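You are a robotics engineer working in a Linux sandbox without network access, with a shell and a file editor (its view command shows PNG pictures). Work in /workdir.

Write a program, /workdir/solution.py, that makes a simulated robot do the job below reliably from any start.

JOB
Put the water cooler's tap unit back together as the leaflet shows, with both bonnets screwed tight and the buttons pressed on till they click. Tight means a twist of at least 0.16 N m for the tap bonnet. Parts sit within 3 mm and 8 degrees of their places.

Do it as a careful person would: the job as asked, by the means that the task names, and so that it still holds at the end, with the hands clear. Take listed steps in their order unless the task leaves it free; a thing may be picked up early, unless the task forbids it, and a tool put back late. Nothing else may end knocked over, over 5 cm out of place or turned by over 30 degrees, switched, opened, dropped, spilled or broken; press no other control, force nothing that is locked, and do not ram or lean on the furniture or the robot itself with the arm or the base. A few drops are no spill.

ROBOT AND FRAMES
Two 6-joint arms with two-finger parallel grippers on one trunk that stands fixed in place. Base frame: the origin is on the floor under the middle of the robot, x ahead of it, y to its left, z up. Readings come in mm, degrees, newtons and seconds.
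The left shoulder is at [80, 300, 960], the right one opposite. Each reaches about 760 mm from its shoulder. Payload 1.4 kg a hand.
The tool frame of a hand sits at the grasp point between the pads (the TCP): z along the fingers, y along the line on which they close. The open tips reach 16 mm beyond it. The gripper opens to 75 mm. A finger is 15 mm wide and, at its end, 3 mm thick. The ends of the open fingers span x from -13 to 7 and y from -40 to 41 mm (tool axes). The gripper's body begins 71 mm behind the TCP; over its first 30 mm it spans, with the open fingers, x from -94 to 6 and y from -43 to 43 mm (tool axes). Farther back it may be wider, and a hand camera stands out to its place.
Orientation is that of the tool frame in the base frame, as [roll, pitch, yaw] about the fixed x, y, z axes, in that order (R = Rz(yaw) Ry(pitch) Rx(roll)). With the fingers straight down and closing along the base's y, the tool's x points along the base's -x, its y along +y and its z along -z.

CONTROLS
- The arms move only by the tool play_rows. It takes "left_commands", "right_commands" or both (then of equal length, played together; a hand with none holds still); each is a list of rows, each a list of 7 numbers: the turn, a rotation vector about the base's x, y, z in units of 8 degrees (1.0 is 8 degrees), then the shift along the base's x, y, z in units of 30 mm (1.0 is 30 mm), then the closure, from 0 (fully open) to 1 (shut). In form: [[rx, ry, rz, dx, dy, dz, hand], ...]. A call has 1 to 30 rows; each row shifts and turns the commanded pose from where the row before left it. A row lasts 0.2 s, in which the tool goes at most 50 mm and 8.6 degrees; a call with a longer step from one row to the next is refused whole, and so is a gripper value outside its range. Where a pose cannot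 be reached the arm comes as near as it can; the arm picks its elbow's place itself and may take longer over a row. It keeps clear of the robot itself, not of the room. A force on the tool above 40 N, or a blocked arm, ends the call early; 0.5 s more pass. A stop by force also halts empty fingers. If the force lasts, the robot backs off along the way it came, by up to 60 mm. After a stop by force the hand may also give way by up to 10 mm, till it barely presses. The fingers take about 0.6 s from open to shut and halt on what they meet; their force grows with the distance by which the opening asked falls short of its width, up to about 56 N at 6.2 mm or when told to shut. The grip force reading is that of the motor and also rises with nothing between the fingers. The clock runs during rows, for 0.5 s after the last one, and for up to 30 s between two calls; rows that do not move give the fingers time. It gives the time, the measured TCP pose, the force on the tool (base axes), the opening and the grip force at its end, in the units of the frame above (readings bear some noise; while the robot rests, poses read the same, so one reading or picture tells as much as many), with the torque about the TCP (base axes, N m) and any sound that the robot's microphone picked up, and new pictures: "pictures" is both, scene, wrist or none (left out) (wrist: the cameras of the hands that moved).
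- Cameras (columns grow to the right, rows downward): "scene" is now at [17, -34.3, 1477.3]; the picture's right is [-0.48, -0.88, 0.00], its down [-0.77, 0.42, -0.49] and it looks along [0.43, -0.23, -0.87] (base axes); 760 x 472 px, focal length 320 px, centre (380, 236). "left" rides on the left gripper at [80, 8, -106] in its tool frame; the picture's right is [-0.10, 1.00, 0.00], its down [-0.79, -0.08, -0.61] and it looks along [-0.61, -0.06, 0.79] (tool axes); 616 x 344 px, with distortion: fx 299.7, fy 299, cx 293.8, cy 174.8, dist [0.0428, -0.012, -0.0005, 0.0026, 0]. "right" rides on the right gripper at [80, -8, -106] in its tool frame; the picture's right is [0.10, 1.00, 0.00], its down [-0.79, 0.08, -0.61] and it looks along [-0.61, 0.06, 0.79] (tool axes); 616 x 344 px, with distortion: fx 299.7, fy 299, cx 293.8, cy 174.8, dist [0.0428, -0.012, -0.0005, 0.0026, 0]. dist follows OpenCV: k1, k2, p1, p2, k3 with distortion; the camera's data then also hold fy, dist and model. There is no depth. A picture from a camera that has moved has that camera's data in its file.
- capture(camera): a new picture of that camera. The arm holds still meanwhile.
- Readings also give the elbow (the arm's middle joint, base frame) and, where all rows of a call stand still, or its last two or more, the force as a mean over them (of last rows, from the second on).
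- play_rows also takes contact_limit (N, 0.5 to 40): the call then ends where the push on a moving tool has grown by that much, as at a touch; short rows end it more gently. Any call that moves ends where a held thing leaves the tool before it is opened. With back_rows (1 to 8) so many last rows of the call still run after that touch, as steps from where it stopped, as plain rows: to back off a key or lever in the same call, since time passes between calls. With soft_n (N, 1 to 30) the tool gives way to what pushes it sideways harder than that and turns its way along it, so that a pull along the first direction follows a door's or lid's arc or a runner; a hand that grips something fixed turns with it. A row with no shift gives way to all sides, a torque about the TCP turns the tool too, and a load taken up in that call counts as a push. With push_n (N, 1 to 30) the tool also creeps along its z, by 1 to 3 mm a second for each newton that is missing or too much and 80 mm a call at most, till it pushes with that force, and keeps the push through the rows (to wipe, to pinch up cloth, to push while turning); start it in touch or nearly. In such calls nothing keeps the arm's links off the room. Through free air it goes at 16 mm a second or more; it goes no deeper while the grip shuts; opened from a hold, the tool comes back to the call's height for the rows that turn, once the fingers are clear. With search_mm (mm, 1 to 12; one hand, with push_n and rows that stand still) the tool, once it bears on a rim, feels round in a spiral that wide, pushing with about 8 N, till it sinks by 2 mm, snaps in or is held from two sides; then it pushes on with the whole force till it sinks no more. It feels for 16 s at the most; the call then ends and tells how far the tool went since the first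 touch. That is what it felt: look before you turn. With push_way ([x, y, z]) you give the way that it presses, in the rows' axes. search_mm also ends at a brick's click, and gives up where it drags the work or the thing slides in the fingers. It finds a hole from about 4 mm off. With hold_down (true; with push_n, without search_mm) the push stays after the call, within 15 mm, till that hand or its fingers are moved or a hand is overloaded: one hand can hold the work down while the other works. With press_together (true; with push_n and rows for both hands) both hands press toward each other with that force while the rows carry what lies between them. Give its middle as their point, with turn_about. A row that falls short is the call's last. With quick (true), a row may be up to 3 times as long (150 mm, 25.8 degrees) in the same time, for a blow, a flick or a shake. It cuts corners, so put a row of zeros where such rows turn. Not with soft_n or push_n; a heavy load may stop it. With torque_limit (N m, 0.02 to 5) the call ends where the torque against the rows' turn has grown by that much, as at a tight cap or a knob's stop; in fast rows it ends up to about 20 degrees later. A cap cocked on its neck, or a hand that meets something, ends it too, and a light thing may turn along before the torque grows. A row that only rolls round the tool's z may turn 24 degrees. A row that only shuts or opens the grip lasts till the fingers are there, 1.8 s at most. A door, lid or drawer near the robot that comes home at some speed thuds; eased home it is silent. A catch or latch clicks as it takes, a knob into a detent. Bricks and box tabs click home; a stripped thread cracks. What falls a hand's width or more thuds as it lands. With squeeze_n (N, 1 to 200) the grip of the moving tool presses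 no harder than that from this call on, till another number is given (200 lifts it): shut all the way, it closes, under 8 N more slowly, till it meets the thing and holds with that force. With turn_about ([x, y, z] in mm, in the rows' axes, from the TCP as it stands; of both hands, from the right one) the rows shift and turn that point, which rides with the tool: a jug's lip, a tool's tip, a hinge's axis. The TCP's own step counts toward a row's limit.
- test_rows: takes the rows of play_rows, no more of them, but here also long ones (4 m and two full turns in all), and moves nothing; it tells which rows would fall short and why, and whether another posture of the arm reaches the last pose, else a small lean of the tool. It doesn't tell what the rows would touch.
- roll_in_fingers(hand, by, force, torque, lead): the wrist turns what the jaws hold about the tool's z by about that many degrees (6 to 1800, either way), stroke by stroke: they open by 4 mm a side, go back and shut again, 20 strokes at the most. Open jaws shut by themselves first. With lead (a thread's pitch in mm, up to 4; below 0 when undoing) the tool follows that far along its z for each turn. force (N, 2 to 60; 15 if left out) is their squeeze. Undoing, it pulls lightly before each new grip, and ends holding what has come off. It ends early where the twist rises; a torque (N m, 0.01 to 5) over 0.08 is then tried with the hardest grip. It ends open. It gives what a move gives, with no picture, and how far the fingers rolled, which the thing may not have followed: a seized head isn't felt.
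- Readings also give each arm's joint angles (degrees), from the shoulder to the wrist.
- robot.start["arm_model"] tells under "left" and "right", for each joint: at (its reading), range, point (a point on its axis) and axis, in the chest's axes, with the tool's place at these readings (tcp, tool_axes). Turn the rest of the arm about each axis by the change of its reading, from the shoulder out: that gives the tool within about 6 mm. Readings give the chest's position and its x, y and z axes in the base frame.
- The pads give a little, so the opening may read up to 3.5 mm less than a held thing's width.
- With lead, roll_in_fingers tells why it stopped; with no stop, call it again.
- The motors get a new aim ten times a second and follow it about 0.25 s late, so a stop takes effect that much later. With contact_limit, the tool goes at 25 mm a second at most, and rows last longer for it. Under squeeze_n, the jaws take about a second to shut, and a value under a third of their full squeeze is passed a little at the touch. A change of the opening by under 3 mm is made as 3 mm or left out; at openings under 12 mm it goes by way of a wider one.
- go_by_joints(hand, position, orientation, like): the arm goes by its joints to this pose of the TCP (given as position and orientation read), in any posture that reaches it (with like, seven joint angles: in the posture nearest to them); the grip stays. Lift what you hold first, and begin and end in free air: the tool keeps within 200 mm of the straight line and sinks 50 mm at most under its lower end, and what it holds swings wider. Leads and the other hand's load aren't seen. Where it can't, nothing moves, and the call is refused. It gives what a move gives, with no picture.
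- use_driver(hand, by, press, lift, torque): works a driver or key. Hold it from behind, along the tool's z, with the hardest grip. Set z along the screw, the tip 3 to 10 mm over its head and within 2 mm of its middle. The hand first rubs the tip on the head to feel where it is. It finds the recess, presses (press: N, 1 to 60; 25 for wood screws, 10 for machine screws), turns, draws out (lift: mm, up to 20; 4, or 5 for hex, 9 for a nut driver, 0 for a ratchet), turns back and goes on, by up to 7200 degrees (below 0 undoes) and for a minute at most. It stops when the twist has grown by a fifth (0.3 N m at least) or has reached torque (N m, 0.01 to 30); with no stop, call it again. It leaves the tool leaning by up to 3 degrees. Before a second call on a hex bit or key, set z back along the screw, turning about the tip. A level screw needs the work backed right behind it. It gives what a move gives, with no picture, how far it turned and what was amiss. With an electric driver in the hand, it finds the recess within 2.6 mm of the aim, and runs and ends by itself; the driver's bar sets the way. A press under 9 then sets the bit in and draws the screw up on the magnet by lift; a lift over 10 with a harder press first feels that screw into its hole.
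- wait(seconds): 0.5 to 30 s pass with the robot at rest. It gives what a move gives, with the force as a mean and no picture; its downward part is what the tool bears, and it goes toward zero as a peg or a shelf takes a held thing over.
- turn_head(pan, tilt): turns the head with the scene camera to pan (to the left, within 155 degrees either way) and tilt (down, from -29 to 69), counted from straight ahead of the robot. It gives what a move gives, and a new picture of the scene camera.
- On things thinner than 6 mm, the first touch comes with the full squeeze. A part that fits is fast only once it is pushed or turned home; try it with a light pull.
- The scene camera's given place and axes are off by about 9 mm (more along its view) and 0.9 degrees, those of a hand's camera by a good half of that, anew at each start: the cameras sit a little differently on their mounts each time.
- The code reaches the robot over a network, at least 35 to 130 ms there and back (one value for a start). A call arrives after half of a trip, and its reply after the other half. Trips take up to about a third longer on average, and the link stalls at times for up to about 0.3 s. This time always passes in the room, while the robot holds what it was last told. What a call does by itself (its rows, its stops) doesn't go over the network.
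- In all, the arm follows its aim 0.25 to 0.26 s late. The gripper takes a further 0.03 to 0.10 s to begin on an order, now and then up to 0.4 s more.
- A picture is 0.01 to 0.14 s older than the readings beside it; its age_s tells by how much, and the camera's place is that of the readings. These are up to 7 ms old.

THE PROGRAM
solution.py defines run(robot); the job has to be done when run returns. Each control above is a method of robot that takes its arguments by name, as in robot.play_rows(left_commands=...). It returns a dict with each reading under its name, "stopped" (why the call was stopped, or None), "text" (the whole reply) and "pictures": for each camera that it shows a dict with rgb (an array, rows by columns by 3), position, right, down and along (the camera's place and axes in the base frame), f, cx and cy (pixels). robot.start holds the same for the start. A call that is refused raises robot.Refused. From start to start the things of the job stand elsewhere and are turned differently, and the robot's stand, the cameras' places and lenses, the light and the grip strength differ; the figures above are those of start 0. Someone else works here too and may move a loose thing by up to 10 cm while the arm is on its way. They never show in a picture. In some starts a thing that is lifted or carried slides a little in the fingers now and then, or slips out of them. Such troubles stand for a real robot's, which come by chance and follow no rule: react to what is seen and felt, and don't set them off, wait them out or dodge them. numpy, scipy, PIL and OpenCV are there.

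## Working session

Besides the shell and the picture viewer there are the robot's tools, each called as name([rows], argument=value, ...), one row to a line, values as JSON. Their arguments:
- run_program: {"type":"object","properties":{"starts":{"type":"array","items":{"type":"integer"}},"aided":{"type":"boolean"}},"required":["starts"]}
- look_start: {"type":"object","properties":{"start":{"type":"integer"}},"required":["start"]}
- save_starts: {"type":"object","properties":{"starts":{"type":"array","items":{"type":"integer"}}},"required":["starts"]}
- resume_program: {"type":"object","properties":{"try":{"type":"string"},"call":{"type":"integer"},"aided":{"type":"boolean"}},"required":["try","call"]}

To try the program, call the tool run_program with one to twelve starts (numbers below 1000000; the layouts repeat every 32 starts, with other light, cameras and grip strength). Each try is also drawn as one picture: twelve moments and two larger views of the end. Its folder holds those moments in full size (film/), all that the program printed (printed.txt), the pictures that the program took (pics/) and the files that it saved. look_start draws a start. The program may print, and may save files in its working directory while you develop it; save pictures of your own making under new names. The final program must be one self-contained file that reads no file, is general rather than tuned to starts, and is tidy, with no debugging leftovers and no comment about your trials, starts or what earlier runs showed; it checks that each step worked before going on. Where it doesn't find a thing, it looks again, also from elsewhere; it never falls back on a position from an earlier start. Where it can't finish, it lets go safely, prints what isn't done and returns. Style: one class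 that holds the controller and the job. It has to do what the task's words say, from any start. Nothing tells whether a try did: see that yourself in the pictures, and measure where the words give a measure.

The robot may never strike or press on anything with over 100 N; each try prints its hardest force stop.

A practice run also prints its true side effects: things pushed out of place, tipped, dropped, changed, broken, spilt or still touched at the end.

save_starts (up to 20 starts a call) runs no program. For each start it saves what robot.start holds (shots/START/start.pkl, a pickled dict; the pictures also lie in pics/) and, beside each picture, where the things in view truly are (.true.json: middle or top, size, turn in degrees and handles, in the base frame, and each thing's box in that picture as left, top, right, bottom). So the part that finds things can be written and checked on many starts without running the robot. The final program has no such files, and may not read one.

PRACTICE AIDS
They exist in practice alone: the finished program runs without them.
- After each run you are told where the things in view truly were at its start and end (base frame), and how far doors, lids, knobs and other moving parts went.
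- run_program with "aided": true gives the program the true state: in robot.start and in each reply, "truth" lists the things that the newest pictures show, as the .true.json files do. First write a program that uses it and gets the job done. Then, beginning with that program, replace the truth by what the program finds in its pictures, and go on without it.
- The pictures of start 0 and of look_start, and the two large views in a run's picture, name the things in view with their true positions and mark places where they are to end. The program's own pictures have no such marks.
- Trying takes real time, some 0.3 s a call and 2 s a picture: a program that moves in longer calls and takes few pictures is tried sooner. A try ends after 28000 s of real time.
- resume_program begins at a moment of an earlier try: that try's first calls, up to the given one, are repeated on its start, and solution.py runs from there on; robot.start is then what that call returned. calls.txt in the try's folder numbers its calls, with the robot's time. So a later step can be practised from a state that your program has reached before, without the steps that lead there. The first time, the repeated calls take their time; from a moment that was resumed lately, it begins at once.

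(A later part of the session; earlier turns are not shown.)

```bash
cd /workdir && cat src/f_job.py
```

```text
    # ------------------------------------------------------------ looking

    def observe(self, hand, target, prefer, ranges=(220, 290, 370), room=30, keep_clear=(), below=0.18):
        """Brings a hand's camera to see the target clear of the fingers, along a line that prefer rates high."""
        if hand.opening < 70:
            self.set_opening(hand, 75)
        obstacles, screens = (np.array([*self.obstacles(hand, without), *keep_clear]) for without in ((), [self.other(hand).held]))
        points, camera, options = self.hand_points(hand.opening), self.local(hand.camera), []
        ray = camera[:3, :3] @ unit(np.array([0, -below, 1]))
        for distance, lean, swing in product(ranges, range(-24, 61, 12), range(-60, 61, 15)):
            axes = tool_axes(azimuth(target - hand.shoulder) + swing * DEG, lean * DEG)
            frame = pose(axes, target - carry(axes, camera[:3, 3] + distance * ray))
            joints = backward(self.base(hand), frame)
            if self.spare(hand, joints, frame) > 4:
                ease = 1 - 0.05 * joints[4] ** 2 - 0.05 * joints[5] ** 2 - max(55 - joints[2] / DEG, 0) / 100
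                options.append((prefer(carry(axes, ray)) * ease / distance ** 0.7, frame, joints))
        failures = 0
        for _, frame, joints in sorted(options, key=lambda option: -option[0]):
            sight = np.linspace((frame @ camera)[:3, 3], target, 60)[:-8]
            if distances(screens, sight).min() > 4 and self.clearance(hand, joints, points, obstacles, 70) > room:
                failures += 1
                if self.travel(hand, frame, ROOMS[:2]) or failures == 3:
                    break
        return failures and np.abs(self.miss(hand, frame, PAD)[3:]).max() < 30

    def recheck(self, views, thing, others=()):
        """Fits a thing where it should be and, if that fits badly, where it may have slid to.

        Returns whether the pictures show it, or None where it is out of their sight.
        """
        need, before = self.least_support(thing), (self.state, self.doubt.copy())
        support = self.fit(views, [thing, *others], need)
        if not 0 <= support < need + 0.25:
            return True if support > 0 else None
        after, (self.state, self.doubt) = (self.state, self.doubt), before
        if thing is self.unit:
            self.loosen(thing, (0, 0, 3), (5, 5, 0))
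            if views[0].camera.parent.arm:
                drift = views[0].camera.parent.states[6:12]
                self.doubt[drift, drift] += (2 * DRIFT) ** 2
        elif thing.parent.arm:
            self.loosen(thing, (2, 8, 2), (4, 0.4, 4), PAD)
        elif thing.parent is self.unit:
            self.loosen(thing, (6, 6, 2), (2, 2, 4))
        else:
            tilt = 2.5 * (thing.model.radius > 50)
            self.loosen(thing, (tilt, tilt, 10), (8, 8, tilt), carry(self.local(thing), thing.model.middle))
        better = max(support, need) + 0.12
        if self.fit(views, [thing, *others], better, 2) >= better and (thing is self.unit or self.is_plausible(thing)):
            return True
        self.state, self.doubt = after
        return bool(support >= need)

    def is_plausible(self, part):
        """Whether a part can be where it is believed: between the pads, near its seat, or above the table."""
        if part.parent is self.mat:
            return self.bottom(part) > -2.5
        if part.parent is self.unit:
            return np.hypot(*self.state[part.states[3:5]]) < 4 + part.model.radius / 4.5
        return np.linalg.norm(carry(self.local(part) @ part.parent.move.grasp.hold, PAD) - PAD) < 4 + part.model.radius / 5

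    @staticmethod
    def least_support(thing):
        return 0.35 if thing.name in ('pan', 'spring') else 0.5

    def sight(self, hand):
        """Takes a picture and places the camera by the unit and mat."""
        view = self.look(hand.camera)
        if hand.opening > 4 and not hand.held:
            self.fit([view], hand.fingers)
        self.recheck([view], self.unit, [self.mat])
        return view

    def study(self, part, hands, guide=None):
        """Fits a part to fresh pictures of these hands' cameras. Returns whether they show it."""
        views = [self.sight(hand) for hand in hands]
        if guide:
            self.fit(views, [guide], self.least_support(guide))
        return self.recheck(views, part)

    def look_from_head(self):
        for hand in self.hands:
            self.park(hand)
        return self.open_view('scene', self.take_reply(self.robot.turn_head(pan=0, tilt=58))['pictures']['scene'])

    def look_down(self, target, ranges, floor=0):
        """Charted pictures, one or none, of a place from above."""
        for hand in sorted(self.hands, key=lambda hand: -hand.side * target[1]):
            self.park(self.other(hand))
            if not hand.held and self.observe(hand, target, lambda ray: ray[2] ** 2, ranges):
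                return [self.chart(self.sight(hand), floor)]
        return []

    def calibrate(self, hand):
        """Learns an arm's errors from pictures of the unit."""
        good = 0
        for x, y, slope in ((-60, 40, 0.6), (0, 0, 0.85), (-40, 90, 0.5), (-100, 0, 0.8), (-60, -40, 0.7)):
            target = carry(self.where(self.unit), [x, y * hand.side, 70])
            if self.observe(hand, target, lambda ray: 1 - abs(ray[2] + slope), (310, 380), 35 if good else 60):
                view = self.look(hand.camera)
                self.fit([view], hand.fingers)
                good += self.fit([view], [self.unit, self.mat], 0.76, 12) >= 0.76
                if good == 2:
                    return
        self.insist(good, f'the {hand.name} camera did not find the unit')

    def survey(self):
        """Finds the unit, the arms' errors and the parts."""
        for _ in range(3):
            overview = self.look_from_head()
            if self.find_mat(overview):
                break
        self.loosen(self.mat, 0, (6, 6, 0))
        views = []
        for hand in self.hands:
            self.park(self.other(hand))
            self.calibrate(hand)
        for side, (x, y) in product((-1, 1), SURVEY_SPOTS):
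            views += self.look_down(carry(self.where(self.mat), [x, y * side, 10]), (310, 380))
        views.append(self.overview())
        for part in self.parts:
            found = self.locate(views, part, RESTS[part.kind][:1])
            if found and found[0][0] > 1.5 and part.kind != 'bonnet':
                self.lay(part, found[0][1], 3, 1.5)
            else:
                self.inspect(views, part, found, RESTS[part.kind][:1])
        for part in self.parts:
            if not part.known:
                self.hunt(part, views)
        self.surveyed = True

    def inspect(self, views, part, found, rests):
        """Looks closely at likely places of a part, and adds the pictures to the views."""
        for _, frame in found:
            close = [] if part.known else self.look_down(carry(frame, part.model.middle), (210, 260, 320), views[0].floor)
            views += close
            if close:
                self.confirm(close[0], part, frame, rests)

    def overview(self):
        view = self.look_from_head()
        self.recheck([view], self.unit, [self.mat])
        return self.chart(view)

    def hunt(self, part, views=()):
        """Looks for a part from more and more places, beginning where it was last seen."""
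        mat, last, views = self.where(self.mat), self.where(part)[:3, 3], [*views] or [self.overview()]
        spots = [carry(mat, [x, y * side, 10]) for x, y in SURVEY_SPOTS + SPARE_SPOTS for side in (1, -1)]
        spots = sorted([last * [1, 1, 0] + (TABLE + 10) * Z, *spots], key=lambda spot: np.linalg.norm(spot - last))
        for first in range(0, len(spots), 3):
            for spot in spots[first:first + 3]:
                views += self.look_down(spot, (310, 380))
            self.inspect(views, part, self.locate(views, part, RESTS[part.kind]), RESTS[part.kind])
            if part.known:
                return

    def search_seat(self, part, side):
        """Looks with both hands for a part that has come to rest on its seat, or askew over it."""
        home, need = self.where(self.unit) @ seat(part.kind, side), self.least_support(part) + 0.2
        doubt = ((5, 6, 5), (8, 8, 3)) if part.model.radius > 50 else ((5, 5, 0), (1.5, 1.5, 4))
        for hand in self.hands:
            self.observe(hand, carry(home, part.model.middle), lambda ray: 1 - abs(ray[2] + 0.6))
        views = [self.sight(hand) for hand in self.hands]
        for rise in (0, 5, 10):
            self.put(part, self.unit, shift(z=rise) @ home, *doubt)
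            fits = self.fit(views, [part], need, 6) >= need
            part.known = fits and self.is_plausible(part) and self.misplacement(part, side)[1] > -3.5
            if part.known:
                return

    def seek(self, part, side):
        """Looks for a lost part on the table and on the unit, first where it was last seen."""
        over_unit = self.bottom(part) > 11 and (np.abs(self.middle(part) - self.where(self.unit)[:3, 3])[:2] < (75, 120)).all()
        if not over_unit:
            self.hunt(part)
        if not part.known:
            self.search_seat(part, side)
        if not part.known and ('pan', 0) in self.placed:
            self.search_tray(part)
        if not part.known and over_unit:
            self.hunt(part)

    def search_tray(self, part):
        """Looks for a part that has fallen into the pan or onto the grille."""
        floor, views = 40 if ('grille', 0) in self.placed else 14.2, []
        for y in (-50, 50):
            views += self.look_down(carry(self.where(self.unit), [0, y, floor + 14]), (240, 310), floor)
        rests = [shift(z=floor) @ rest for rest in RESTS[part.kind]]
        if views:
            self.inspect(views, part, self.locate(views, part, rests), rests)

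    # ------------------------------------------------------------ taking and laying down

    def approach(self, hand, part, hold, opening):
        """Brings the open fingers round a part, looking at it on the way."""
        def goal(distance):
            return self.backed_off(self.where(part) @ hold, distance)

        self.park(self.other(hand))
        self.set_opening(hand, opening)
        planned = goal(0)
        self.setbacks.append(planned)
        self.insist(self.travel(hand, goal(75)) or self.travel(hand, goal(50)), f'found no way to the {part.name}')
        for distance in (30, 8, 0):
            if part.parent is self.mat:
                self.loosen(part, 0, (0.5, 0.5, 0))
            if self.study(part, [hand]) is False and part.parent is self.mat:
                part.known, doubted, part.doubted = distance < 30, part.doubted, True
                self.insist(doubted, f'the {part.name} has moved')
            self.insist(part.known and np.linalg.norm((goal(0) - planned)[:3, 3]) < 10, f'the {part.name} has moved')
            self.insist(not distance or self.glide(hand, goal(distance), contact_limit=15), f'the way to the {part.name} is blocked')
            self.settle(hand, goal(distance), PAD, (2, 2, 2, 1.5, 1.5, 1.5) if distance else (1.5, 1.5, 1.5, 0.8, 0.8, 0.8), 5)
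            off = np.abs(self.miss(hand, goal(distance), PAD)[3:]).max()
            self.insist(off < 3 + distance / 5, f'the hand did not reach the {part.name}')

    def shut(self, hand, part, grasp):
        self.set_opening(hand, 0, squeeze_n=SQUEEZE[part.kind])
        if not self.grips(hand, grasp.width) or SQUEEZE[part.kind] < 200:
            self.set_opening(hand, 0)
        if not self.grips(hand, grasp.width):
            self.set_opening(hand, max(hand.opening + 3, grasp.width) + 2 * GAP)
            part.misses.append(carry(self.local(part), part.model.middle))
            part.known = len(part.misses) < 2 or any(part is seated for seated in self.placed.values())
            self.insist(False, f'the fingers missed the {part.name}')

    def take(self, move):
        hand, part, grasp = move.hand, move.part, move.grasp
        self.approach(hand, part, move.spin @ grasp.hold, grasp.width + 2 * self.gap())
        self.shut(hand, part, grasp)
        self.setbacks.pop()
        part.misses.clear()
        lift = SEATS[part.kind][1] + 8 if part.parent is self.unit else 20
        if part.parent is self.mat and self.bottom(part) < 12:
            part.home = self.local(part)
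        part.doubted = False
        off = inverse(self.where(hand)) @ self.where(part) @ move.spin @ grasp.hold
        centred = pose(turn(Y * rotation_vector(off)[1]), carry(off, PAD) * [1, 0, 1]) @ shift(*-PAD)
        self.put(part, hand, self.where(hand) @ centred @ inverse(grasp.hold), (0.7, 1.5, 0.7), (0.6, 0.25, 0.6), PAD)
        hand.held, hand.move = part, move
        self.carry_on(move, self.glide(hand, shift(z=lift) @ self.where(hand)))
        self.glide(hand, self.backed_off(self.where(hand), 30))
        self.carry_on(move, True)
        self.study(part, [hand])

    def drag(self, move):
        """Hooks a fingertip over a part's rear edge and draws it over the table."""
        hand, part = move.hand, move.part
        self.approach(hand, part, move.hold, DRAG_OPENING)
        part.drags += 1
        self.press(hand, 3, move.tip)
        path = self.line(hand, shift(*move.pull) @ move.sink @ self.where(part) @ move.hold, stride=2.5)
        self.insist(not np.isnan(path).any(), 'the drag is out of reach')
        self.follow(hand, path, learn=False, lead=np.array([self.bend(hand, joints, 1.5, move.tip) for joints in path]))
        self.let_up(hand)
        self.lay(part, shift(*move.pull) @ self.where(part), 0, 0)
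        self.glide(hand, shift(*-0.1 * move.pull + 45 * Z) @ self.where(hand), learn=False)
        part.known = False

    def carry_on(self, move, arrived):
        """Checks a stage of a carry, and allows for a little sliding in the fingers."""
        self.insist(arrived, f'the way with the {move.part.name} is blocked')
        self.loosen(move.part, (0.2, 1, 0.2), (0.4, 0.05, 0.4), PAD)

    def destination(self, move):
        """Where the part is to go. A seat follows the part that it rests on or slides over."""
        if move.side is None:
            return self.where(self.mat) @ move.target
        frame = np.eye(4)
        if move.guide:
            guide = self.local(move.guide)
            top = carry(guide, Z * move.guide.model.corners[:, 2].max())
            frame = shift(top[0], top[1] - move.side * TAP_SPACING) @ turn(Z * azimuth(guide[:3, 0]) * (not move.side))
        return self.where(self.unit) @ frame @ move.aside @ move.target

    def goal(self, move, height):
        return shift(z=height) @ self.destination(move) @ inverse(self.local(move.part))

    def foot(self, move):
        """The point of a held part that leads the way, in the tool's frame."""
        return carry(self.local(move.part), move.toe)

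    def height(self, move):
        return carry(self.where(move.part) - self.destination(move), move.toe)[2]
< truncated lines 285-390 >
...ck and inward of its place, with the other end raised and swung back (degrees)."""
        toe = carry(move.target, move.toe)
        move.aside = shift(*toe + [back, -move.end * inward, 0]) @ turn(move.end * np.array([-roll, 0, yaw]) * DEG) @ shift(*-toe)

    def slot_in(self, move):
        """Sinks a long part by one corner, slides that to the end wall and then lets the other end down.

        Once the wall is felt, the aim stays just behind it, since a harder push makes the corner climb.
        """
        (back, _, floor), hand, foot, inward = ENTRIES[move.part.kind], move.hand, self.foot(move), -2.5
        self.lower(move, floor, 1)
        for roll in (3, 2, -0.3):
            self.aim(move, back, inward, roll, 0.5)
            goal = self.goal(move, max(self.height(move) - 3, floor - 1))
            self.nudge(hand, goal, foot, self.allowance(move, 1), learn=False)
            self.settle(hand, goal, foot, (0.5, 2, 0.6, 1.2, 1.6, 1.6), 1, learn=False)
            inward += max(move.end * self.miss(hand, goal, foot)[4] - 1, 0)

    def tuck(self, move):
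        """Draws a tilted tray part forward under a light push till its low edge is at the rim, so that it falls in squarely."""
        hand, allowed = move.hand, (0.6, 2, 0.3, 0.5, 1.2, 1.2) if move.end else (2, 2, 8, 0.5, 0.5, 1)
        if move.end:
            self.watch(move)
        for pull in (1, 2):
            self.aim(move, -pull * TUCKS[move.part.kind], -0.4, -0.2, 0)
            goal, foot = self.goal(move, max(self.height(move) - 1, ENTRIES[move.part.kind][2] + 0.5)), self.foot(move)
            goal = shift(y=-abs(move.end) * self.miss(hand, goal, foot)[4]) @ goal
            push = self.bend(hand, self.true_joints(hand), 1.5 * abs(move.end), foot)
            self.settle(hand, goal, foot, allowed, 2, learn=False, lead=push)
            blocked = self.miss(hand, goal, foot)[3] < -2.2
            self.watch(move)
            if blocked or self.low_edge(move)[:, 0].max() < 0.7:
                break

    def low_edge(self, move):
        """For each end of a held part, how far its lowest front point is behind and above its place."""
        corners = move.part.model.corners[move.part.model.corners[:, 2] < 3]
        home = self.destination(move) @ inverse(move.aside @ move.target) @ seat(move.part.kind, move.side)
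        placed = carry(inverse(home) @ self.where(move.part), corners)
        left = placed[:, 1] > placed[:, 1].mean()
        return np.array([placed[left].min(0), placed[~left].min(0)])[:, ::2] - corners.min(0)[::2]

    def is_home(self, move):
        """Whether a held part has clicked, or has sunk into its seat at both ends."""
        if move.part.kind == 'button':
            return 'snap' in self.sounds
        behind, above = self.low_edge(move).T
        highest, farthest = HOME[move.part.kind]
        return above.max() < highest and -max(farthest, 4) < behind.min() and behind.max() < farthest

    def mate(self, move):
        """Brings a held part home, trying again where it stays on a rim."""
        hand, part, depth = move.hand, move.part, SEATS[move.part.kind][1]
        if part.model.radius > 50:
            self.choose_corner(move)
        self.aim(move, *ENTRIES.get(part.kind, (0, 0))[:2], 3, 0.5)
        self.park(self.other(hand))
        self.carry_on(move, any(self.travel(hand, self.goal(move, depth + rise)) for rise in (22, 14, 7)))
        self.study(part, [hand])
        self.carry_on(move, self.glide(hand, self.goal(move, depth + 6)))
        self.post_observer(move)
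        self.setbacks.append(self.goal(move, 0))
        start, entry = self.local(self.unit), move.aside
        for _ in range(4):
            move.aside, self.sounds = entry, ''
            self.align(move, depth + 3)
            if part.kind == 'bonnet':
                self.lower(move, 22, 1)
                self.align(move, 20)
            if move.end:
                self.slot_in(move)
            elif self.insert(move):
                for force in PRESSES.get(part.kind, ()):
                    if 'snap' not in self.sounds:
                        self.press(hand, force, self.foot(move))
            self.let_up(hand)
            self.loosen(self.unit, (0, 0, 0.2), (0.3, 0.3, 0))
            self.doubt[hand.states[6:12], hand.states[6:12]] += BACKLASH ** 2
            if move.side and move.guide:
                self.loosen(move.guide, (0, 0, 0.1), (0.3, 0.3, 0))
            self.carry_on(move, True)
            self.tuck(move) if part.kind in TUCKS else self.watch(move)
            if self.is_home(move):
                return
            self.carry_on(move, self.glide(hand, shift(z=depth + 5 - self.height(move)) @ self.where(hand), learn=False))
            self.insist(self.unit_shift(start) < 10, f'the {part.name} drags the unit')
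        self.insist(False, f'the {part.name} did not go home')

    def misplacement(self, part, side):
        """How far a part is from its seat: sideways and upward in mm, and its tilt in degrees."""
        off = inverse(self.where(self.unit) @ seat(part.kind, side)) @ self.where(part)
        middle = carry(off, part.model.middle) - part.model.middle
        return np.array([np.hypot(*middle[:2]), middle[2], np.arccos(min(off[2, 2], 1)) / DEG])

    def sits(self, part, side):
        return (self.misplacement(part, side) < SITS[part.kind]).all()

    def leave_seated(self, move):
        """Lets go of a part on its seat and checks that it sits, in doubt also from elsewhere."""
        part = move.part

        def expected():
            turns = (2, 1.5, 0.5) if part.model.radius > 50 else (3, 3, 0)
            return self.unit, self.where(self.unit) @ seat(part.kind, move.side), turns, (0.8, 0.8, 1.5)

        self.release(move, *expected())
        seen = self.watch(move)
        for hand in self.hands:
            if not (seen and self.sits(part, move.side)) and self.observe(hand, self.middle(part), lambda ray: 1 - abs(ray[2] + 0.6)):
                self.put(part, *expected())
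                seen = self.study(part, self.hands)
        part.known = seen
        self.insist(seen, f'the {part.name} fell off its seat')
        self.insist(self.sits(part, move.side), f'the {part.name} sits askew')
        if part.kind == 'pan':
            self.put(part, self.unit, expected()[1] @ shift(-PAN_PLAY), (0, 0, 0.15), (0.3, 0.5, 0.05))

    # ------------------------------------------------------------ screwing

    def twist(self, hand, part, angle, step, force, limit):
        """Turns the gripped bonnet clockwise, pressing it down. Gives the angle reached and whether it jammed."""
        axis, start = shift(*self.where(part)[:3, 3]), self.where(hand)
        path = [backward(self.base(hand), axis @ turn(-Z * turned) @ inverse(axis) @ start)
                for turned in np.linspace(0, angle, int(np.ceil(angle / DEG / step - 0.01)) + 1)]
        self.insist(not np.isnan(path).any(), 'the turn is out of reach')
        self.press(hand, force, PAD)
        bends = np.array([self.bend(hand, joints, force, PAD) for joints in path[1:]])
        done = self.follow(hand, path[1:], learn=False, lead=bends, torque_limit=limit)
        self.let_up(hand)
        return -rotation_vector(self.where(hand) @ inverse(start))[2], not done

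    def start_thread(self, move):
        """Gives the bonnet its first turn as far as there is room, then lets go."""
        hand, part = move.hand, move.part
        self.park(self.other(hand))
        axis, obstacles, angle = shift(*self.where(part)[:3, 3]), self.obstacles(hand), 0
        while angle < 60 * DEG and self.rate_pose(hand, axis @ turn(-Z * (angle + 10 * DEG)) @ inverse(axis) @ self.where(hand),
                                                  STROKE_OPENING, obstacles):
            angle += 10 * DEG
        if angle:
            self.twist(hand, part, angle, 2, 5, 0.2)
        self.release(move, self.unit, self.where(self.unit) @ shift(z=7) @ seat('bonnet', move.side), (1, 1, 0), (0.4, 0.4, 2))

    def screw(self, part, side):
        """Turns a bonnet down stroke by stroke, till a fresh grip can't turn it any farther."""
        hand, grasp, first, last = self.plan_strokes(part)

        def tool(spin):
            return shift(*self.where(part)[:3, 3]) @ turn(Z * spin) @ grasp.hold

        self.approach(hand, part, inverse(self.where(part)) @ tool(first), STROKE_OPENING)
        jammed, total = False, 0
        while total < 5.5 * 2 * np.pi:
            self.shut(hand, part, grasp)
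            yaw = azimuth(self.local(self.unit)[:3, 0])
            if jammed:
                turned, tight = self.twist(hand, part, 12 * DEG, 0.6, 8, 0.28)
            else:
                turned, tight = self.twist(hand, part, first - last, 3, 6, 0.18)
            total += max(turned, 20 * DEG)
            self.set_opening(hand, STROKE_OPENING)
            self.loosen(self.unit, (0, 0, 1.5 if jammed or tight else 0.3), (0.4, 0.4, 0), carry(self.local(self.unit), self.local(part)[:3, 3]))
            self.loosen(part, 0, (0, 0, 0.5))
            if jammed or tight:
                self.study(part, [hand])
            dragged = yaw - azimuth(self.local(self.unit)[:3, 0]) > 2 * DEG
            if (jammed and tight or dragged) and self.misplacement(part, side)[1] < 1.5:
                self.withdraw(hand)
                return
            jammed = tight and not jammed
            now = azimuth((self.where(hand) @ inverse(grasp.hold))[:3, 0])
            back = [backward(self.base(hand), tool(spin)) for spin in np.linspace(now, first, int(abs(first - now) / DEG / 6) + 2)[1:]]
            self.insist(not np.isnan(back).any() and self.follow(hand, back), 'the way round the bonnet is blocked')
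            self.study(part, [hand])
            self.settle(hand, tool(first), PAD, (1.5, 1.5, 5, 0.8, 0.8, 1.5), 3)
        self.insist(False, 'the bonnet does not get tight')

    # ------------------------------------------------------------ the job

    def get_clear(self, hand):
        """Draws a hand that is close to something back along the line that gains the most room."""
        points, obstacles, here = self.hand_points(hand.opening, hand.held), self.obstacles(hand), self.where(hand)
        now, options = self.clearance(hand, self.true_joints(hand), points, obstacles), []
        goals = [self.backed_off(here, 45), shift(z=30) @ here, shift(*-40 * here[:3, 2]) @ here, shift(-40) @ here]
        for merit, goal in zip((3, 6 if hand.held else 0, 0, -3), goals):
            path = self.line(hand, goal)
            if not np.isnan(path).any():
                room = [self.clearance(hand, joints, points, obstacles, 20) for joints in path]
                options.append((merit + np.mean(room) + 5 * min(min(room) - now, 0), goal))
        merit, goal = max(options, key=lambda option: option[0], default=(now, here))
        if now < 15 and merit > now + 1:
            self.glide(hand, goal, learn=False)

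    def recover(self):
        """After trouble: gets both hands clear, and lays down what is still held if there is a place for it."""
        for hand in self.hands:
            part = hand.held
            if part and not self.grips(hand, hand.move.grasp.width):
                if self.pinches(hand):
                    self.let_go(hand)
                self.put(part, self.mat, self.where(part), 0, 0)
                part.known, hand.held = False, None
            self.get_clear(hand)
        for hand in self.hands:
            if hand.held:
                self.park(self.other(hand))
                stop = self.plan_stop(hand)
                if stop:
                    self.lay_down(stop)

    def let_go(self, hand):
        """Last resort for a held part: straight down till it rests on something."""
        part, hand.held = hand.held, None
        self.glide(hand, shift(z=-self.bottom(part)) @ self.where(hand), learn=False, contact_limit=6)
        self.release(hand.move, self.mat, self.where(part), 0, 0)

    def fetch(self, name, side):
        """Takes a part for a step. Gives the carry that it is on; None if it was only dragged free, or already sits."""
        parts = [part for part in self.parts if part.name == name and not any(part is other for other in self.placed.values())]
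        for part in parts:
            if not part.known:
                self.seek(part, side)
            if part.known and part.parent is self.unit and part.kind not in PRESSES and self.sits(part, side):
                self.placed[name, side] = part
                return None
        parts = [part for part in parts if part.parent is self.unit and part.known] or [part for part in parts if part.known]
        self.insist(parts, f'the {name} is not to be seen')
        for hand in self.hands:
            self.park(hand)
        move = self.plan(parts, side)
        if move.pull is not None:
            self.drag(move)
            return None
        self.take(move)
        return move

    def advance(self, name, side):
        """Makes one carry of a step. Returns whether the step is then done."""
        self.recover()
        if not self.surveyed:
            self.survey()
        if (name, side) not in self.placed:
            move = next((hand.move for hand in self.hands if hand.held), None) or self.fetch(name, side)
            if move and move.side is None:
                self.lay_down(move)
            if not move or move.side is None:
                return False
            move.guide = self.placed.get((GUIDES.get(move.part.kind), side))
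            self.mate(move)
            self.start_thread(move) if name == 'bonnet' else self.leave_seated(move)
            self.placed[name, side] = move.part
        if name == 'bonnet':
            self.screw(self.placed[name, side], side)
        return True

    def attempt(self, action, *arguments):
        """Gives what the action gives, or None where it runs into trouble."""
        try:
            return action(*arguments)
        except (RuntimeError, self.robot.Refused) as trouble:
            print(f'Trouble: {trouble}')
            return None

    def install(self, name, side):
        self.setbacks.clear()
        return any(self.attempt(self.advance, name, side) for _ in range(14))

    def __init__(self, robot):
        self.robot, self.placed, self.surveyed, self.leeway, self.setbacks = robot, {}, False, 0, []
        self.set_up_beliefs(robot.start)
        self.set_up_motion(robot.start)

    def run(self):
        self.assemble(STEPS)

    def assemble(self, steps):
        for number, (name, side) in enumerate(steps):
            if not self.install(name, side):
                print('Not done:', ', '.join(name for name, _ in steps[number:]))
                break
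        else:
            print('The tap unit is assembled.')
        self.attempt(self.recover)
        for hand in self.hands:
            if hand.held:
                self.attempt(self.let_go, hand)
            self.attempt(self.park, hand)
```

```bash
cd /workdir && sed -n 283,392p src/f_job.py
```

```text
    def height(self, move):
        return carry(self.where(move.part) - self.destination(move), move.toe)[2]

    def release(self, move, parent, frame, turns, shifts):
        """Opens the fingers round a part that is then expected at frame, and draws back."""
        hand = move.hand
        self.put(move.part, parent, frame, turns, shifts)
        hand.held = None
        self.set_opening(hand, max(hand.opening, move.grasp.width) + 2 * GAP - 2)
        self.withdraw(hand)

    def withdraw(self, hand):
        if not self.glide(hand, self.backed_off(self.where(hand), 50)):
            self.get_clear(hand)

    def lay_down(self, move):
        hand, part = move.hand, move.part
        self.park(self.other(hand))
        self.carry_on(move, self.travel(hand, self.goal(move, 40)))
        self.study(part, [hand])
        self.carry_on(move, self.glide(hand, self.goal(move, 10)))
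        self.study(part, [hand])
        self.settle(hand, self.goal(move, 4), PAD, (1.5, 1.5, 3, 3, 3, 1), 4)
        self.lower(move, -0.5, 3)
        level = self.destination(move)
        self.release(move, self.mat, shift(*(self.where(part) - level)[:2, 3]) @ level, (0, 0, 3), (2, 2, 0.2))
        self.study(part, [hand])

    # ------------------------------------------------------------ seating

    def watch(self, move):
        """Looks at the part and its seat with both hands' cameras. The grille hides too much of the pan."""
        if move.end and move.hand.held:
            self.loosen(move.part, (0.3, 2, 0.3), (3, 0.3, 3), PAD)
        return self.study(move.part, self.hands, None if move.part.kind == 'grille' else move.guide)

    def post_observer(self, move):
        hand = move.hand
        target = self.destination(move)[:3, 3] + [0, -35 * hand.side * abs(move.end), min(SEATS[move.part.kind][1], 30)]
        across, steep = unit(carry(self.where(hand), PAD) - self.where(hand.camera)[:3, 3]), not move.side
        keep_clear = [bounds(self.goal(move, 0), piece.corners) for piece in PALM.pieces + STALK.pieces]
        self.observe(self.other(hand), target, lambda ray: (1 - (ray @ across) ** 2) * np.hypot(*ray[:2]) ** 0.5
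                     * (min(-ray[2], 0.7) if steep else 1), keep_clear=keep_clear, below=0.32 if move.end else 0.18)

    def align(self, move, height):
        """Holds the part over its seat, till fresh pictures no longer change the aim."""
        allowed = (0.7, 1.5, 0.4, 0.8, 0.8, 1.2) if move.end else (1.5, 1.5, 8, 0.35, 0.35, 1.2)
        places = []
        for _ in range(5):
            before = self.miss(move.hand, self.goal(move, height), self.foot(move))
            self.watch(move)
            places.append(self.local(self.unit))
            self.insist(self.unit_shift(places[0]) < 5, f'the hand with the {move.part.name} pushes the unit')
            change = self.miss(move.hand, self.goal(move, height), self.foot(move)) - before
            self.settle(move.hand, self.goal(move, height), self.foot(move), allowed)
            if np.hypot(*change[3:5]) < (1.2 if move.end else 0.7) and np.hypot(*before[3:5]) < 2:
                break

    def unit_shift(self, start):
        """How far either end of the unit has slid from an earlier pose on the mat."""
        return np.linalg.norm(carry(self.local(self.unit) - start, [-80 * Y, 80 * Y]), axis=1).max()

    @staticmethod
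    def allowance(move, play):
        return (1, 2, 0.5, play, play, 1.2) if move.part.model.radius > 50 else (2, 2, 8, play, play, 1.2)

    def lower(self, move, height, play=0.5):
        """Sinks the part in short steps, which keeps the push light, till it is at height or sinks no more."""
        stalls = 0
        while stalls < 2 and self.height(move) > height + 0.6:
            before = self.height(move)
            goal = self.goal(move, max(before - 4.5, height - 1 - stalls))
            self.nudge(move.hand, goal, self.foot(move), self.allowance(move, play), learn=False)
            stalls = stalls + 1 if self.height(move) > before - 0.7 else 0

    def feel(self, move):
        """Slides a part that stays on a rim round its aim with a light push. Returns whether it sank in."""
        hand, foot, rim = move.hand, self.foot(move), self.height(move)
        across = self.where(hand)[:3, 1] * [1, 1, 0]
        for along, aside in FEELS:
            goal = shift(*along * np.cross(across, Z) + aside * across) @ self.goal(move, self.height(move))
            push = self.bend(hand, self.true_joints(hand), 4 if move.part.kind == 'bonnet' else 2.5, foot)
            self.nudge(hand, goal, foot, self.allowance(move, 0.5), learn=False, lead=push)
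            if self.height(move) < rim - 2.3:
                move.aside = shift(*-self.miss(hand, self.goal(move, 0), foot)[3:5] / 2) @ move.aside
                return True
        self.let_up(hand)
        return False

    def insert(self, move):
        """Lowers a part till it has entered its seat, feeling for the way in wherever it catches."""
        for _ in range(3):
            self.lower(move, 0)
            if self.height(move) < ENTERED[move.part.kind] or not self.feel(move):
                break
        return self.height(move) < ENTERED[move.part.kind]

    @staticmethod
    def choose_corner(move):
        """Lets a long part lead with its front corner at the hand's end."""
        along = carry(move.target @ move.grasp.hold, PAD)[1]
        move.end = np.sign(along) if abs(along) > 10 else move.hand.side
        sole = move.part.model.corners[move.part.model.corners[:, 2] < 1].max(0)
        move.toe = sole * [-1, move.end, 0] * np.sign(move.target[1, 1])

    @staticmethod
    def aim(move, back, inward, roll, yaw):
        """Aims the leading point back and inward of its place, with the other end raised and swung back (degrees)."""
        toe = carry(move.target, move.toe)
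        move.aside = shift(*toe + [back, -move.end * inward, 0]) @ turn(move.end * np.array([-roll, 0, yaw]) * DEG) @ shift(*-toe)
```

```bash
cd /workdir && cat src/e_plan.py
```

```text
    # ------------------------------------------------------------ choosing grasps

    def rate_pose(self, hand, frame, opening, obstacles):
        """How much room and reach a tool pose leaves; None where it has too little."""
        joints = backward(self.base(hand), frame)
        spare = self.spare(hand, joints, frame)
        if spare < 2:
            return None
        points = self.hand_points(opening)
        tips = points[:, 3] == 0
        tip = self.clearance(hand, joints, points[tips], obstacles, 4) + self.leeway / 3
        body = self.clearance(hand, joints, points[~tips], obstacles, 14) + self.leeway if tip > 0.5 else 0
        if body < 1:
            return None
        strain = 1.5 * joints[4] ** 2 + 0.5 * joints[5] ** 2 + np.interp(joints[2] / DEG, (24, 38, 55, 142, 160), (11, 2, 0, 0, 9))
        failed = sum(np.abs(frame - tried)[:3, :3].max() < 0.2 and np.linalg.norm(frame - tried) < 25 for tried in self.setbacks)
        blind = hidden(MOUNT_PLATE.walls, carry(frame, hand.mount[:3, 3]), carry(frame, [PAD]), 3)[0]
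        return tip + 2 * np.sqrt(body) + 1.5 * np.sqrt(min(spare, 16)) - strain - 4 * (failed + blind)

    def rate_poses(self, hand, frames, opening, obstacles):
        """The ratings of several poses, or None if one of them won't do."""
        ratings = []
        for frame in frames:
            ratings.append(self.rate_pose(hand, frame, opening, obstacles))
            if ratings[-1] is None:
                return None
        return ratings

    @staticmethod
    def backed_off(tool, distance):
        """A tool pose drawn back between straight up and along the fingers."""
        return shift(*distance * unit(Z - tool[:3, 2])) @ tool

    def best_spin(self, hand, poses, hold, opening, rise, obstacles, twist=0):
        """Best of a part's poses for a grasp, with room to come, go and twist: its rating and that pose."""
        rated = [(self.rate_pose(hand, frame @ hold, opening, obstacles), frame) for frame in poses if (frame @ hold)[2, 2] < 0.2]
        for rating, frame in sorted((entry for entry in rated if entry[0] is not None), key=lambda entry: -entry[0]):
            tool = frame @ hold
            steps = shift(z=rise) @ tool, self.backed_off(tool, 20), self.backed_off(tool, 50), frame @ turn(-Z * twist) @ hold
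            ratings = self.rate_poses(hand, steps, opening, obstacles)
            if ratings:
                return min(rating, ratings[0] + 1), frame
        return None

    def equal_poses(self, part, frame):
        step = 180 if part.model.radius > 50 else 5 if self.leeway else 10
        return [frame @ turn(Z * spin * DEG) for spin in range(0, 360, step)]

    def ways_to_take(self, part, frame, bank=0):
        """Rating and spun pose by hand and grasp, for a part that lies at frame.

        With bank, the hand may come tipped sideways; the part rights itself between the closing pads.
        """
        ways = {}
        for hand in self.hands:
            obstacles = self.obstacles(hand, [part])
            for number, grasp in enumerate(GRASPS[part.kind]):
                poses = self.equal_poses(part, frame)
                for spun, angle in product(poses, (bank, -bank) if bank else ()):
                    pad, axis = carry(spun @ grasp.hold, PAD), unit(np.cross((spun @ grasp.hold)[:3, 1], Z))
                    poses.append(shift(*pad) @ turn(axis * angle * DEG) @ shift(*-pad) @ spun)
                best = self.best_spin(hand, poses, grasp.hold, grasp.width + 2 * self.gap(), 15, obstacles)
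                if best:
                    ways[hand.name, number] = best
        return ways

    def gap(self):
        return GAP - self.leeway / 3

    def ways_to_seat(self, part, side):
        """The same for its seat. What goes under the taps may be brought with its far side raised."""
        ways, home = {}, self.where(self.unit) @ seat(part.kind, side)
        edge, rise = part.model.corners[part.model.corners[:, 2] < 1, 0].max(), SEATS[part.kind][1] + 5
        for hand in self.hands:
            obstacles = self.obstacles(hand, [part])
            for tilt in TILTS.get(part.kind, (0,)):
                frame = home @ shift(-edge) @ turn(-Y * tilt * DEG) @ shift(edge)
                for number, grasp in enumerate(GRASPS[part.kind]):
                    best = self.best_spin(hand, self.equal_poses(part, frame), grasp.hold, grasp.width + 6, rise, obstacles,
                                          20 * DEG * (part.kind == 'bonnet'))
                    if best and tilt and self.body_room(hand, best[1] @ grasp.hold, grasp.width + 6, obstacles) < 8:
                        continue
                    if best and best[0] - tilt / 4 > ways.get((hand.name, number), (-99,))[0]:
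                        ways[hand.name, number] = best[0] - tilt / 4, best[1]
        return ways

    def body_room(self, hand, frame, opening, obstacles):
        points = self.hand_points(opening)
        return self.clearance(hand, backward(self.base(hand), frame), points[points[:, 3] > 0], obstacles, 14)

    def best_move(self, part, sources, targets, side=None):
        """The carry that suits both ends best, or None. It ends at a seat, or with no side on the mat."""
        moves = []
        for name, number in sorted(sources.keys() & targets.keys()):
            (first, source), (last, target) = sources[name, number], targets[name, number]
            grasp = GRASPS[part.kind][number]
            moves.append(SimpleNamespace(
                part=part, hand=self.hands[HANDS.index(name)], grasp=grasp, number=number, side=side, guide=None,
                spin=inverse(self.where(part)) @ source, aside=np.eye(4), toe=np.zeros(3), end=0, pull=None,
                target=inverse(self.where(self.mat if side is None else self.unit)) @ target,
                rating=min(first, last) + 0.2 * (first + last) + grasp.merit))
        return max(moves, key=lambda move: move.rating, default=None)

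    def free_rests(self, part):
        """Poses in which a part can be laid down on the mat, clear of everything else: a few far apart, then more."""
        mat, long = self.where(self.mat), part.model.radius > 50
        obstacles = np.array([PLATE_ROOM] + [bounds(self.where(thing), piece.corners) for thing in self.things
                                             if thing.known and thing is not part for piece in thing.model.pieces])
        grid = np.array([[x, y, 8] for x in range(-180, 20, 20) for y in range(-340, 341, 20)], float)
        room = np.minimum(distances(obstacles, carry(mat, grid)).min(0), part.model.radius + 60)
        if part.home is not None:
            yield mat @ part.home
        for spacing, count, offset in ((130, 4, 0), (35, 30 * long, 20)):
            merit = room - 0.08 * np.linalg.norm(carry(mat, grid)[:, :2] - [400, 0], axis=1)
            for _ in range(count):
                spot = grid[merit.argmax()]
                merit[np.linalg.norm(grid - spot, axis=1) < spacing] = -np.inf
                for rest in RESTS[part.kind]:
                    for yaw in range(offset, 180 if long else 360, 45 if long or abs(rest[2, 2]) < 0.9 else 360):
                        frame = mat @ shift(*spot[:2]) @ turn(Z * yaw * DEG) @ rest
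                        points = carry(frame, self.skins[part.kind])
                        if points[:, 2].min() < TABLE + 3 and distances(obstacles, points).min() > 12:
                            yield frame

    def plan_stop(self, hand):
        """A carry that lays down what a hand holds, or None."""
        part, held = hand.held, {(hand.name, hand.move.number): (20, np.eye(4))}
        for self.leeway, frame in product((0, 3), self.free_rests(part)):
            stop = self.best_move(part, held, self.ways_to_take(part, frame))
            if stop:
                return stop
        return None

    def plan_detour(self, part, sources, targets):
        """First carry of a way to the seat over one or two stops on the mat, or None."""
        stops, options = [], []
        for frame in self.free_rests(part):
            ways = self.ways_to_take(part, frame)
            first, last = self.best_move(part, sources, ways), self.best_move(part, ways, targets)
            stops.append((first, ways, last))
            if first and last:
                options.append((min(first.rating, last.rating), first))
            if len(options) > 5 or options and options[-1][0] > 17 - len(stops) / 6:
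                break
        if not options:
            for (first, ways, _), (_, others, last) in product(stops, stops):
                between = first and last and self.best_move(part, ways, others)
                if between:
                    options.append((min(first.rating, between.rating, last.rating), first))
        return max(options, key=lambda option: option[0], default=(0, None))[1]

    def ways_to_hook(self, part, pull, beyond):
        """Poses that put one fingertip over a part, so many radii beyond its middle, from where it can sink and pull."""
        frame, way = self.where(part), unit(pull)
        surface, middle = carry(frame, self.skins[part.kind]), carry(frame, part.model.middle)
        edge = np.r_[(middle + beyond * way * ((surface - middle) @ way).min())[:2], surface[:, 2].max()]
        sink = shift(z=-0.5 - 0.15 * max(beyond, 0) * np.ptp(surface[:, 2]))
        for hand in self.hands:
            obstacles = self.obstacles(hand, [part])
            for lean, swing, roll, side in product(DRAG_LEANS, range(-45, 46, 5), (-10, 0, 10), (1, -1)):
                axes = tool_axes(azimuth(edge - hand.shoulder) + swing * DEG, lean * DEG, roll * DEG)
                corners = carry(axes, FINGERS[side < 0].pieces[0].corners + side * DRAG_OPENING / 2 * Y)
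                tool = pose(axes, edge - corners[corners[:, 2] < corners[:, 2].min() + 0.5].mean(0))
                steps = [shift(*share * pull) @ sink @ tool for share in (0, 0.3, 0.6, 1)] + [self.backed_off(tool, 50)]
                rating = abs(way @ axes[:3, 1]) < 0.6 and self.rate_poses(hand, steps, DRAG_OPENING, obstacles)
                if rating:
                    yield SimpleNamespace(part=part, hand=hand, pull=pull, sink=sink, rating=min(rating),
                                          hold=inverse(frame) @ shift(z=2) @ tool, tip=carry(inverse(tool), edge))

    def plan_drag(self, part):
        """A way to draw a hemmed-in or far part into the open, by its rear edge or else by its top; or None."""
        frame, things, options = self.where(part), self.obstacles(self.hands[0], [part])[1:], []
        surface = carry(frame, self.skins[part.kind])
        for length, way in product((40, 75), ring(1, 0, 12)):
            room = [distances(things, surface + step * way).min() for step in range(0, length + 1, 5)]
            if min(room) > min(room[0] - 1.5, 4) and room[-1] > 12:
                ratings = [rating for rating, _ in self.ways_to_take(part, shift(*length * way) @ frame).values()]
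                options.append((np.mean(sorted(ratings + [0] * 3)[-3:]) - length / 20, length * way))
        for beyond, (merit, pull) in product((0.8, -0.25), sorted(options, key=lambda option: -option[0])):
            drag = merit > 8 and max(self.ways_to_hook(part, pull, beyond), key=lambda drag: drag.rating, default=None)
            if drag:
                return drag
        return None

    def plan(self, parts, side):
        """The next carry towards getting one of these parts onto its seat. Failing that a drag, or a tight carry."""
        bank, options = BANKS.get(parts[0].kind, 0), []
        for self.leeway, bank, penalty in ((0, 0, 0), (0, bank, 2), (3, bank, 7)):
            targets = self.ways_to_seat(parts[0], side)
            sources = [self.ways_to_take(part, self.where(part), bank) for part in parts]
            moves = [self.best_move(part, ways, targets, side) for part, ways in zip(parts, sources)]
            move = max(filter(None, moves), key=lambda move: move.rating, default=None)
            for part, ways in zip(parts, sources):
                move = move or (ways and self.plan_detour(part, ways, targets))
            if move:
                options.append((move.rating - penalty, self.leeway, move))
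                if move.rating > 9:
                    break
            for part, ways in zip(parts, sources):
                hemmed = not options or max((rating for rating, _ in ways.values()), default=0) < 9
                drag = penalty and hemmed and part.parent is self.mat and part.drags < 2 and self.plan_drag(part)
                if drag:
                    return drag
        for part in parts:
            part.known = bool(options) or part.parent is self.unit
        self.insist(options, f'found no way to grasp the {parts[0].name} and seat it')
        _, self.leeway, move = max(options, key=lambda option: option[0])
        return move

    def plan_strokes(self, part):
        """Hand, grasp and range of spins with which an upright bonnet can be turned farthest."""
        frame, spins, options = shift(*self.where(part)[:3, 3]), np.arange(-120, 121, 5) * DEG, []
        for hand in self.hands:
            obstacles = self.obstacles(hand, [part])
            for grasp in (grasp for grasp in GRASPS[part.kind] if 50 <= grasp.lean <= 80):
                tools = [frame @ turn(Z * spin) @ grasp.hold for spin in spins]
                ratings = np.array([self.rate_pose(hand, tool, STROKE_OPENING, obstacles) or 0 for tool in tools])
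                for low, count in product(range(len(spins)), range(4, 19, 2)):
                    span = ratings[low:low + count + 1]
                    if len(span) > count and span.min() > 8:
                        options.append((count + span.min() + grasp.merit, hand, grasp, spins[low + count], spins[low]))
        self.insist(options, 'found no room to turn the bonnet')
        return max(options, key=lambda option: option[0])[1:]
```

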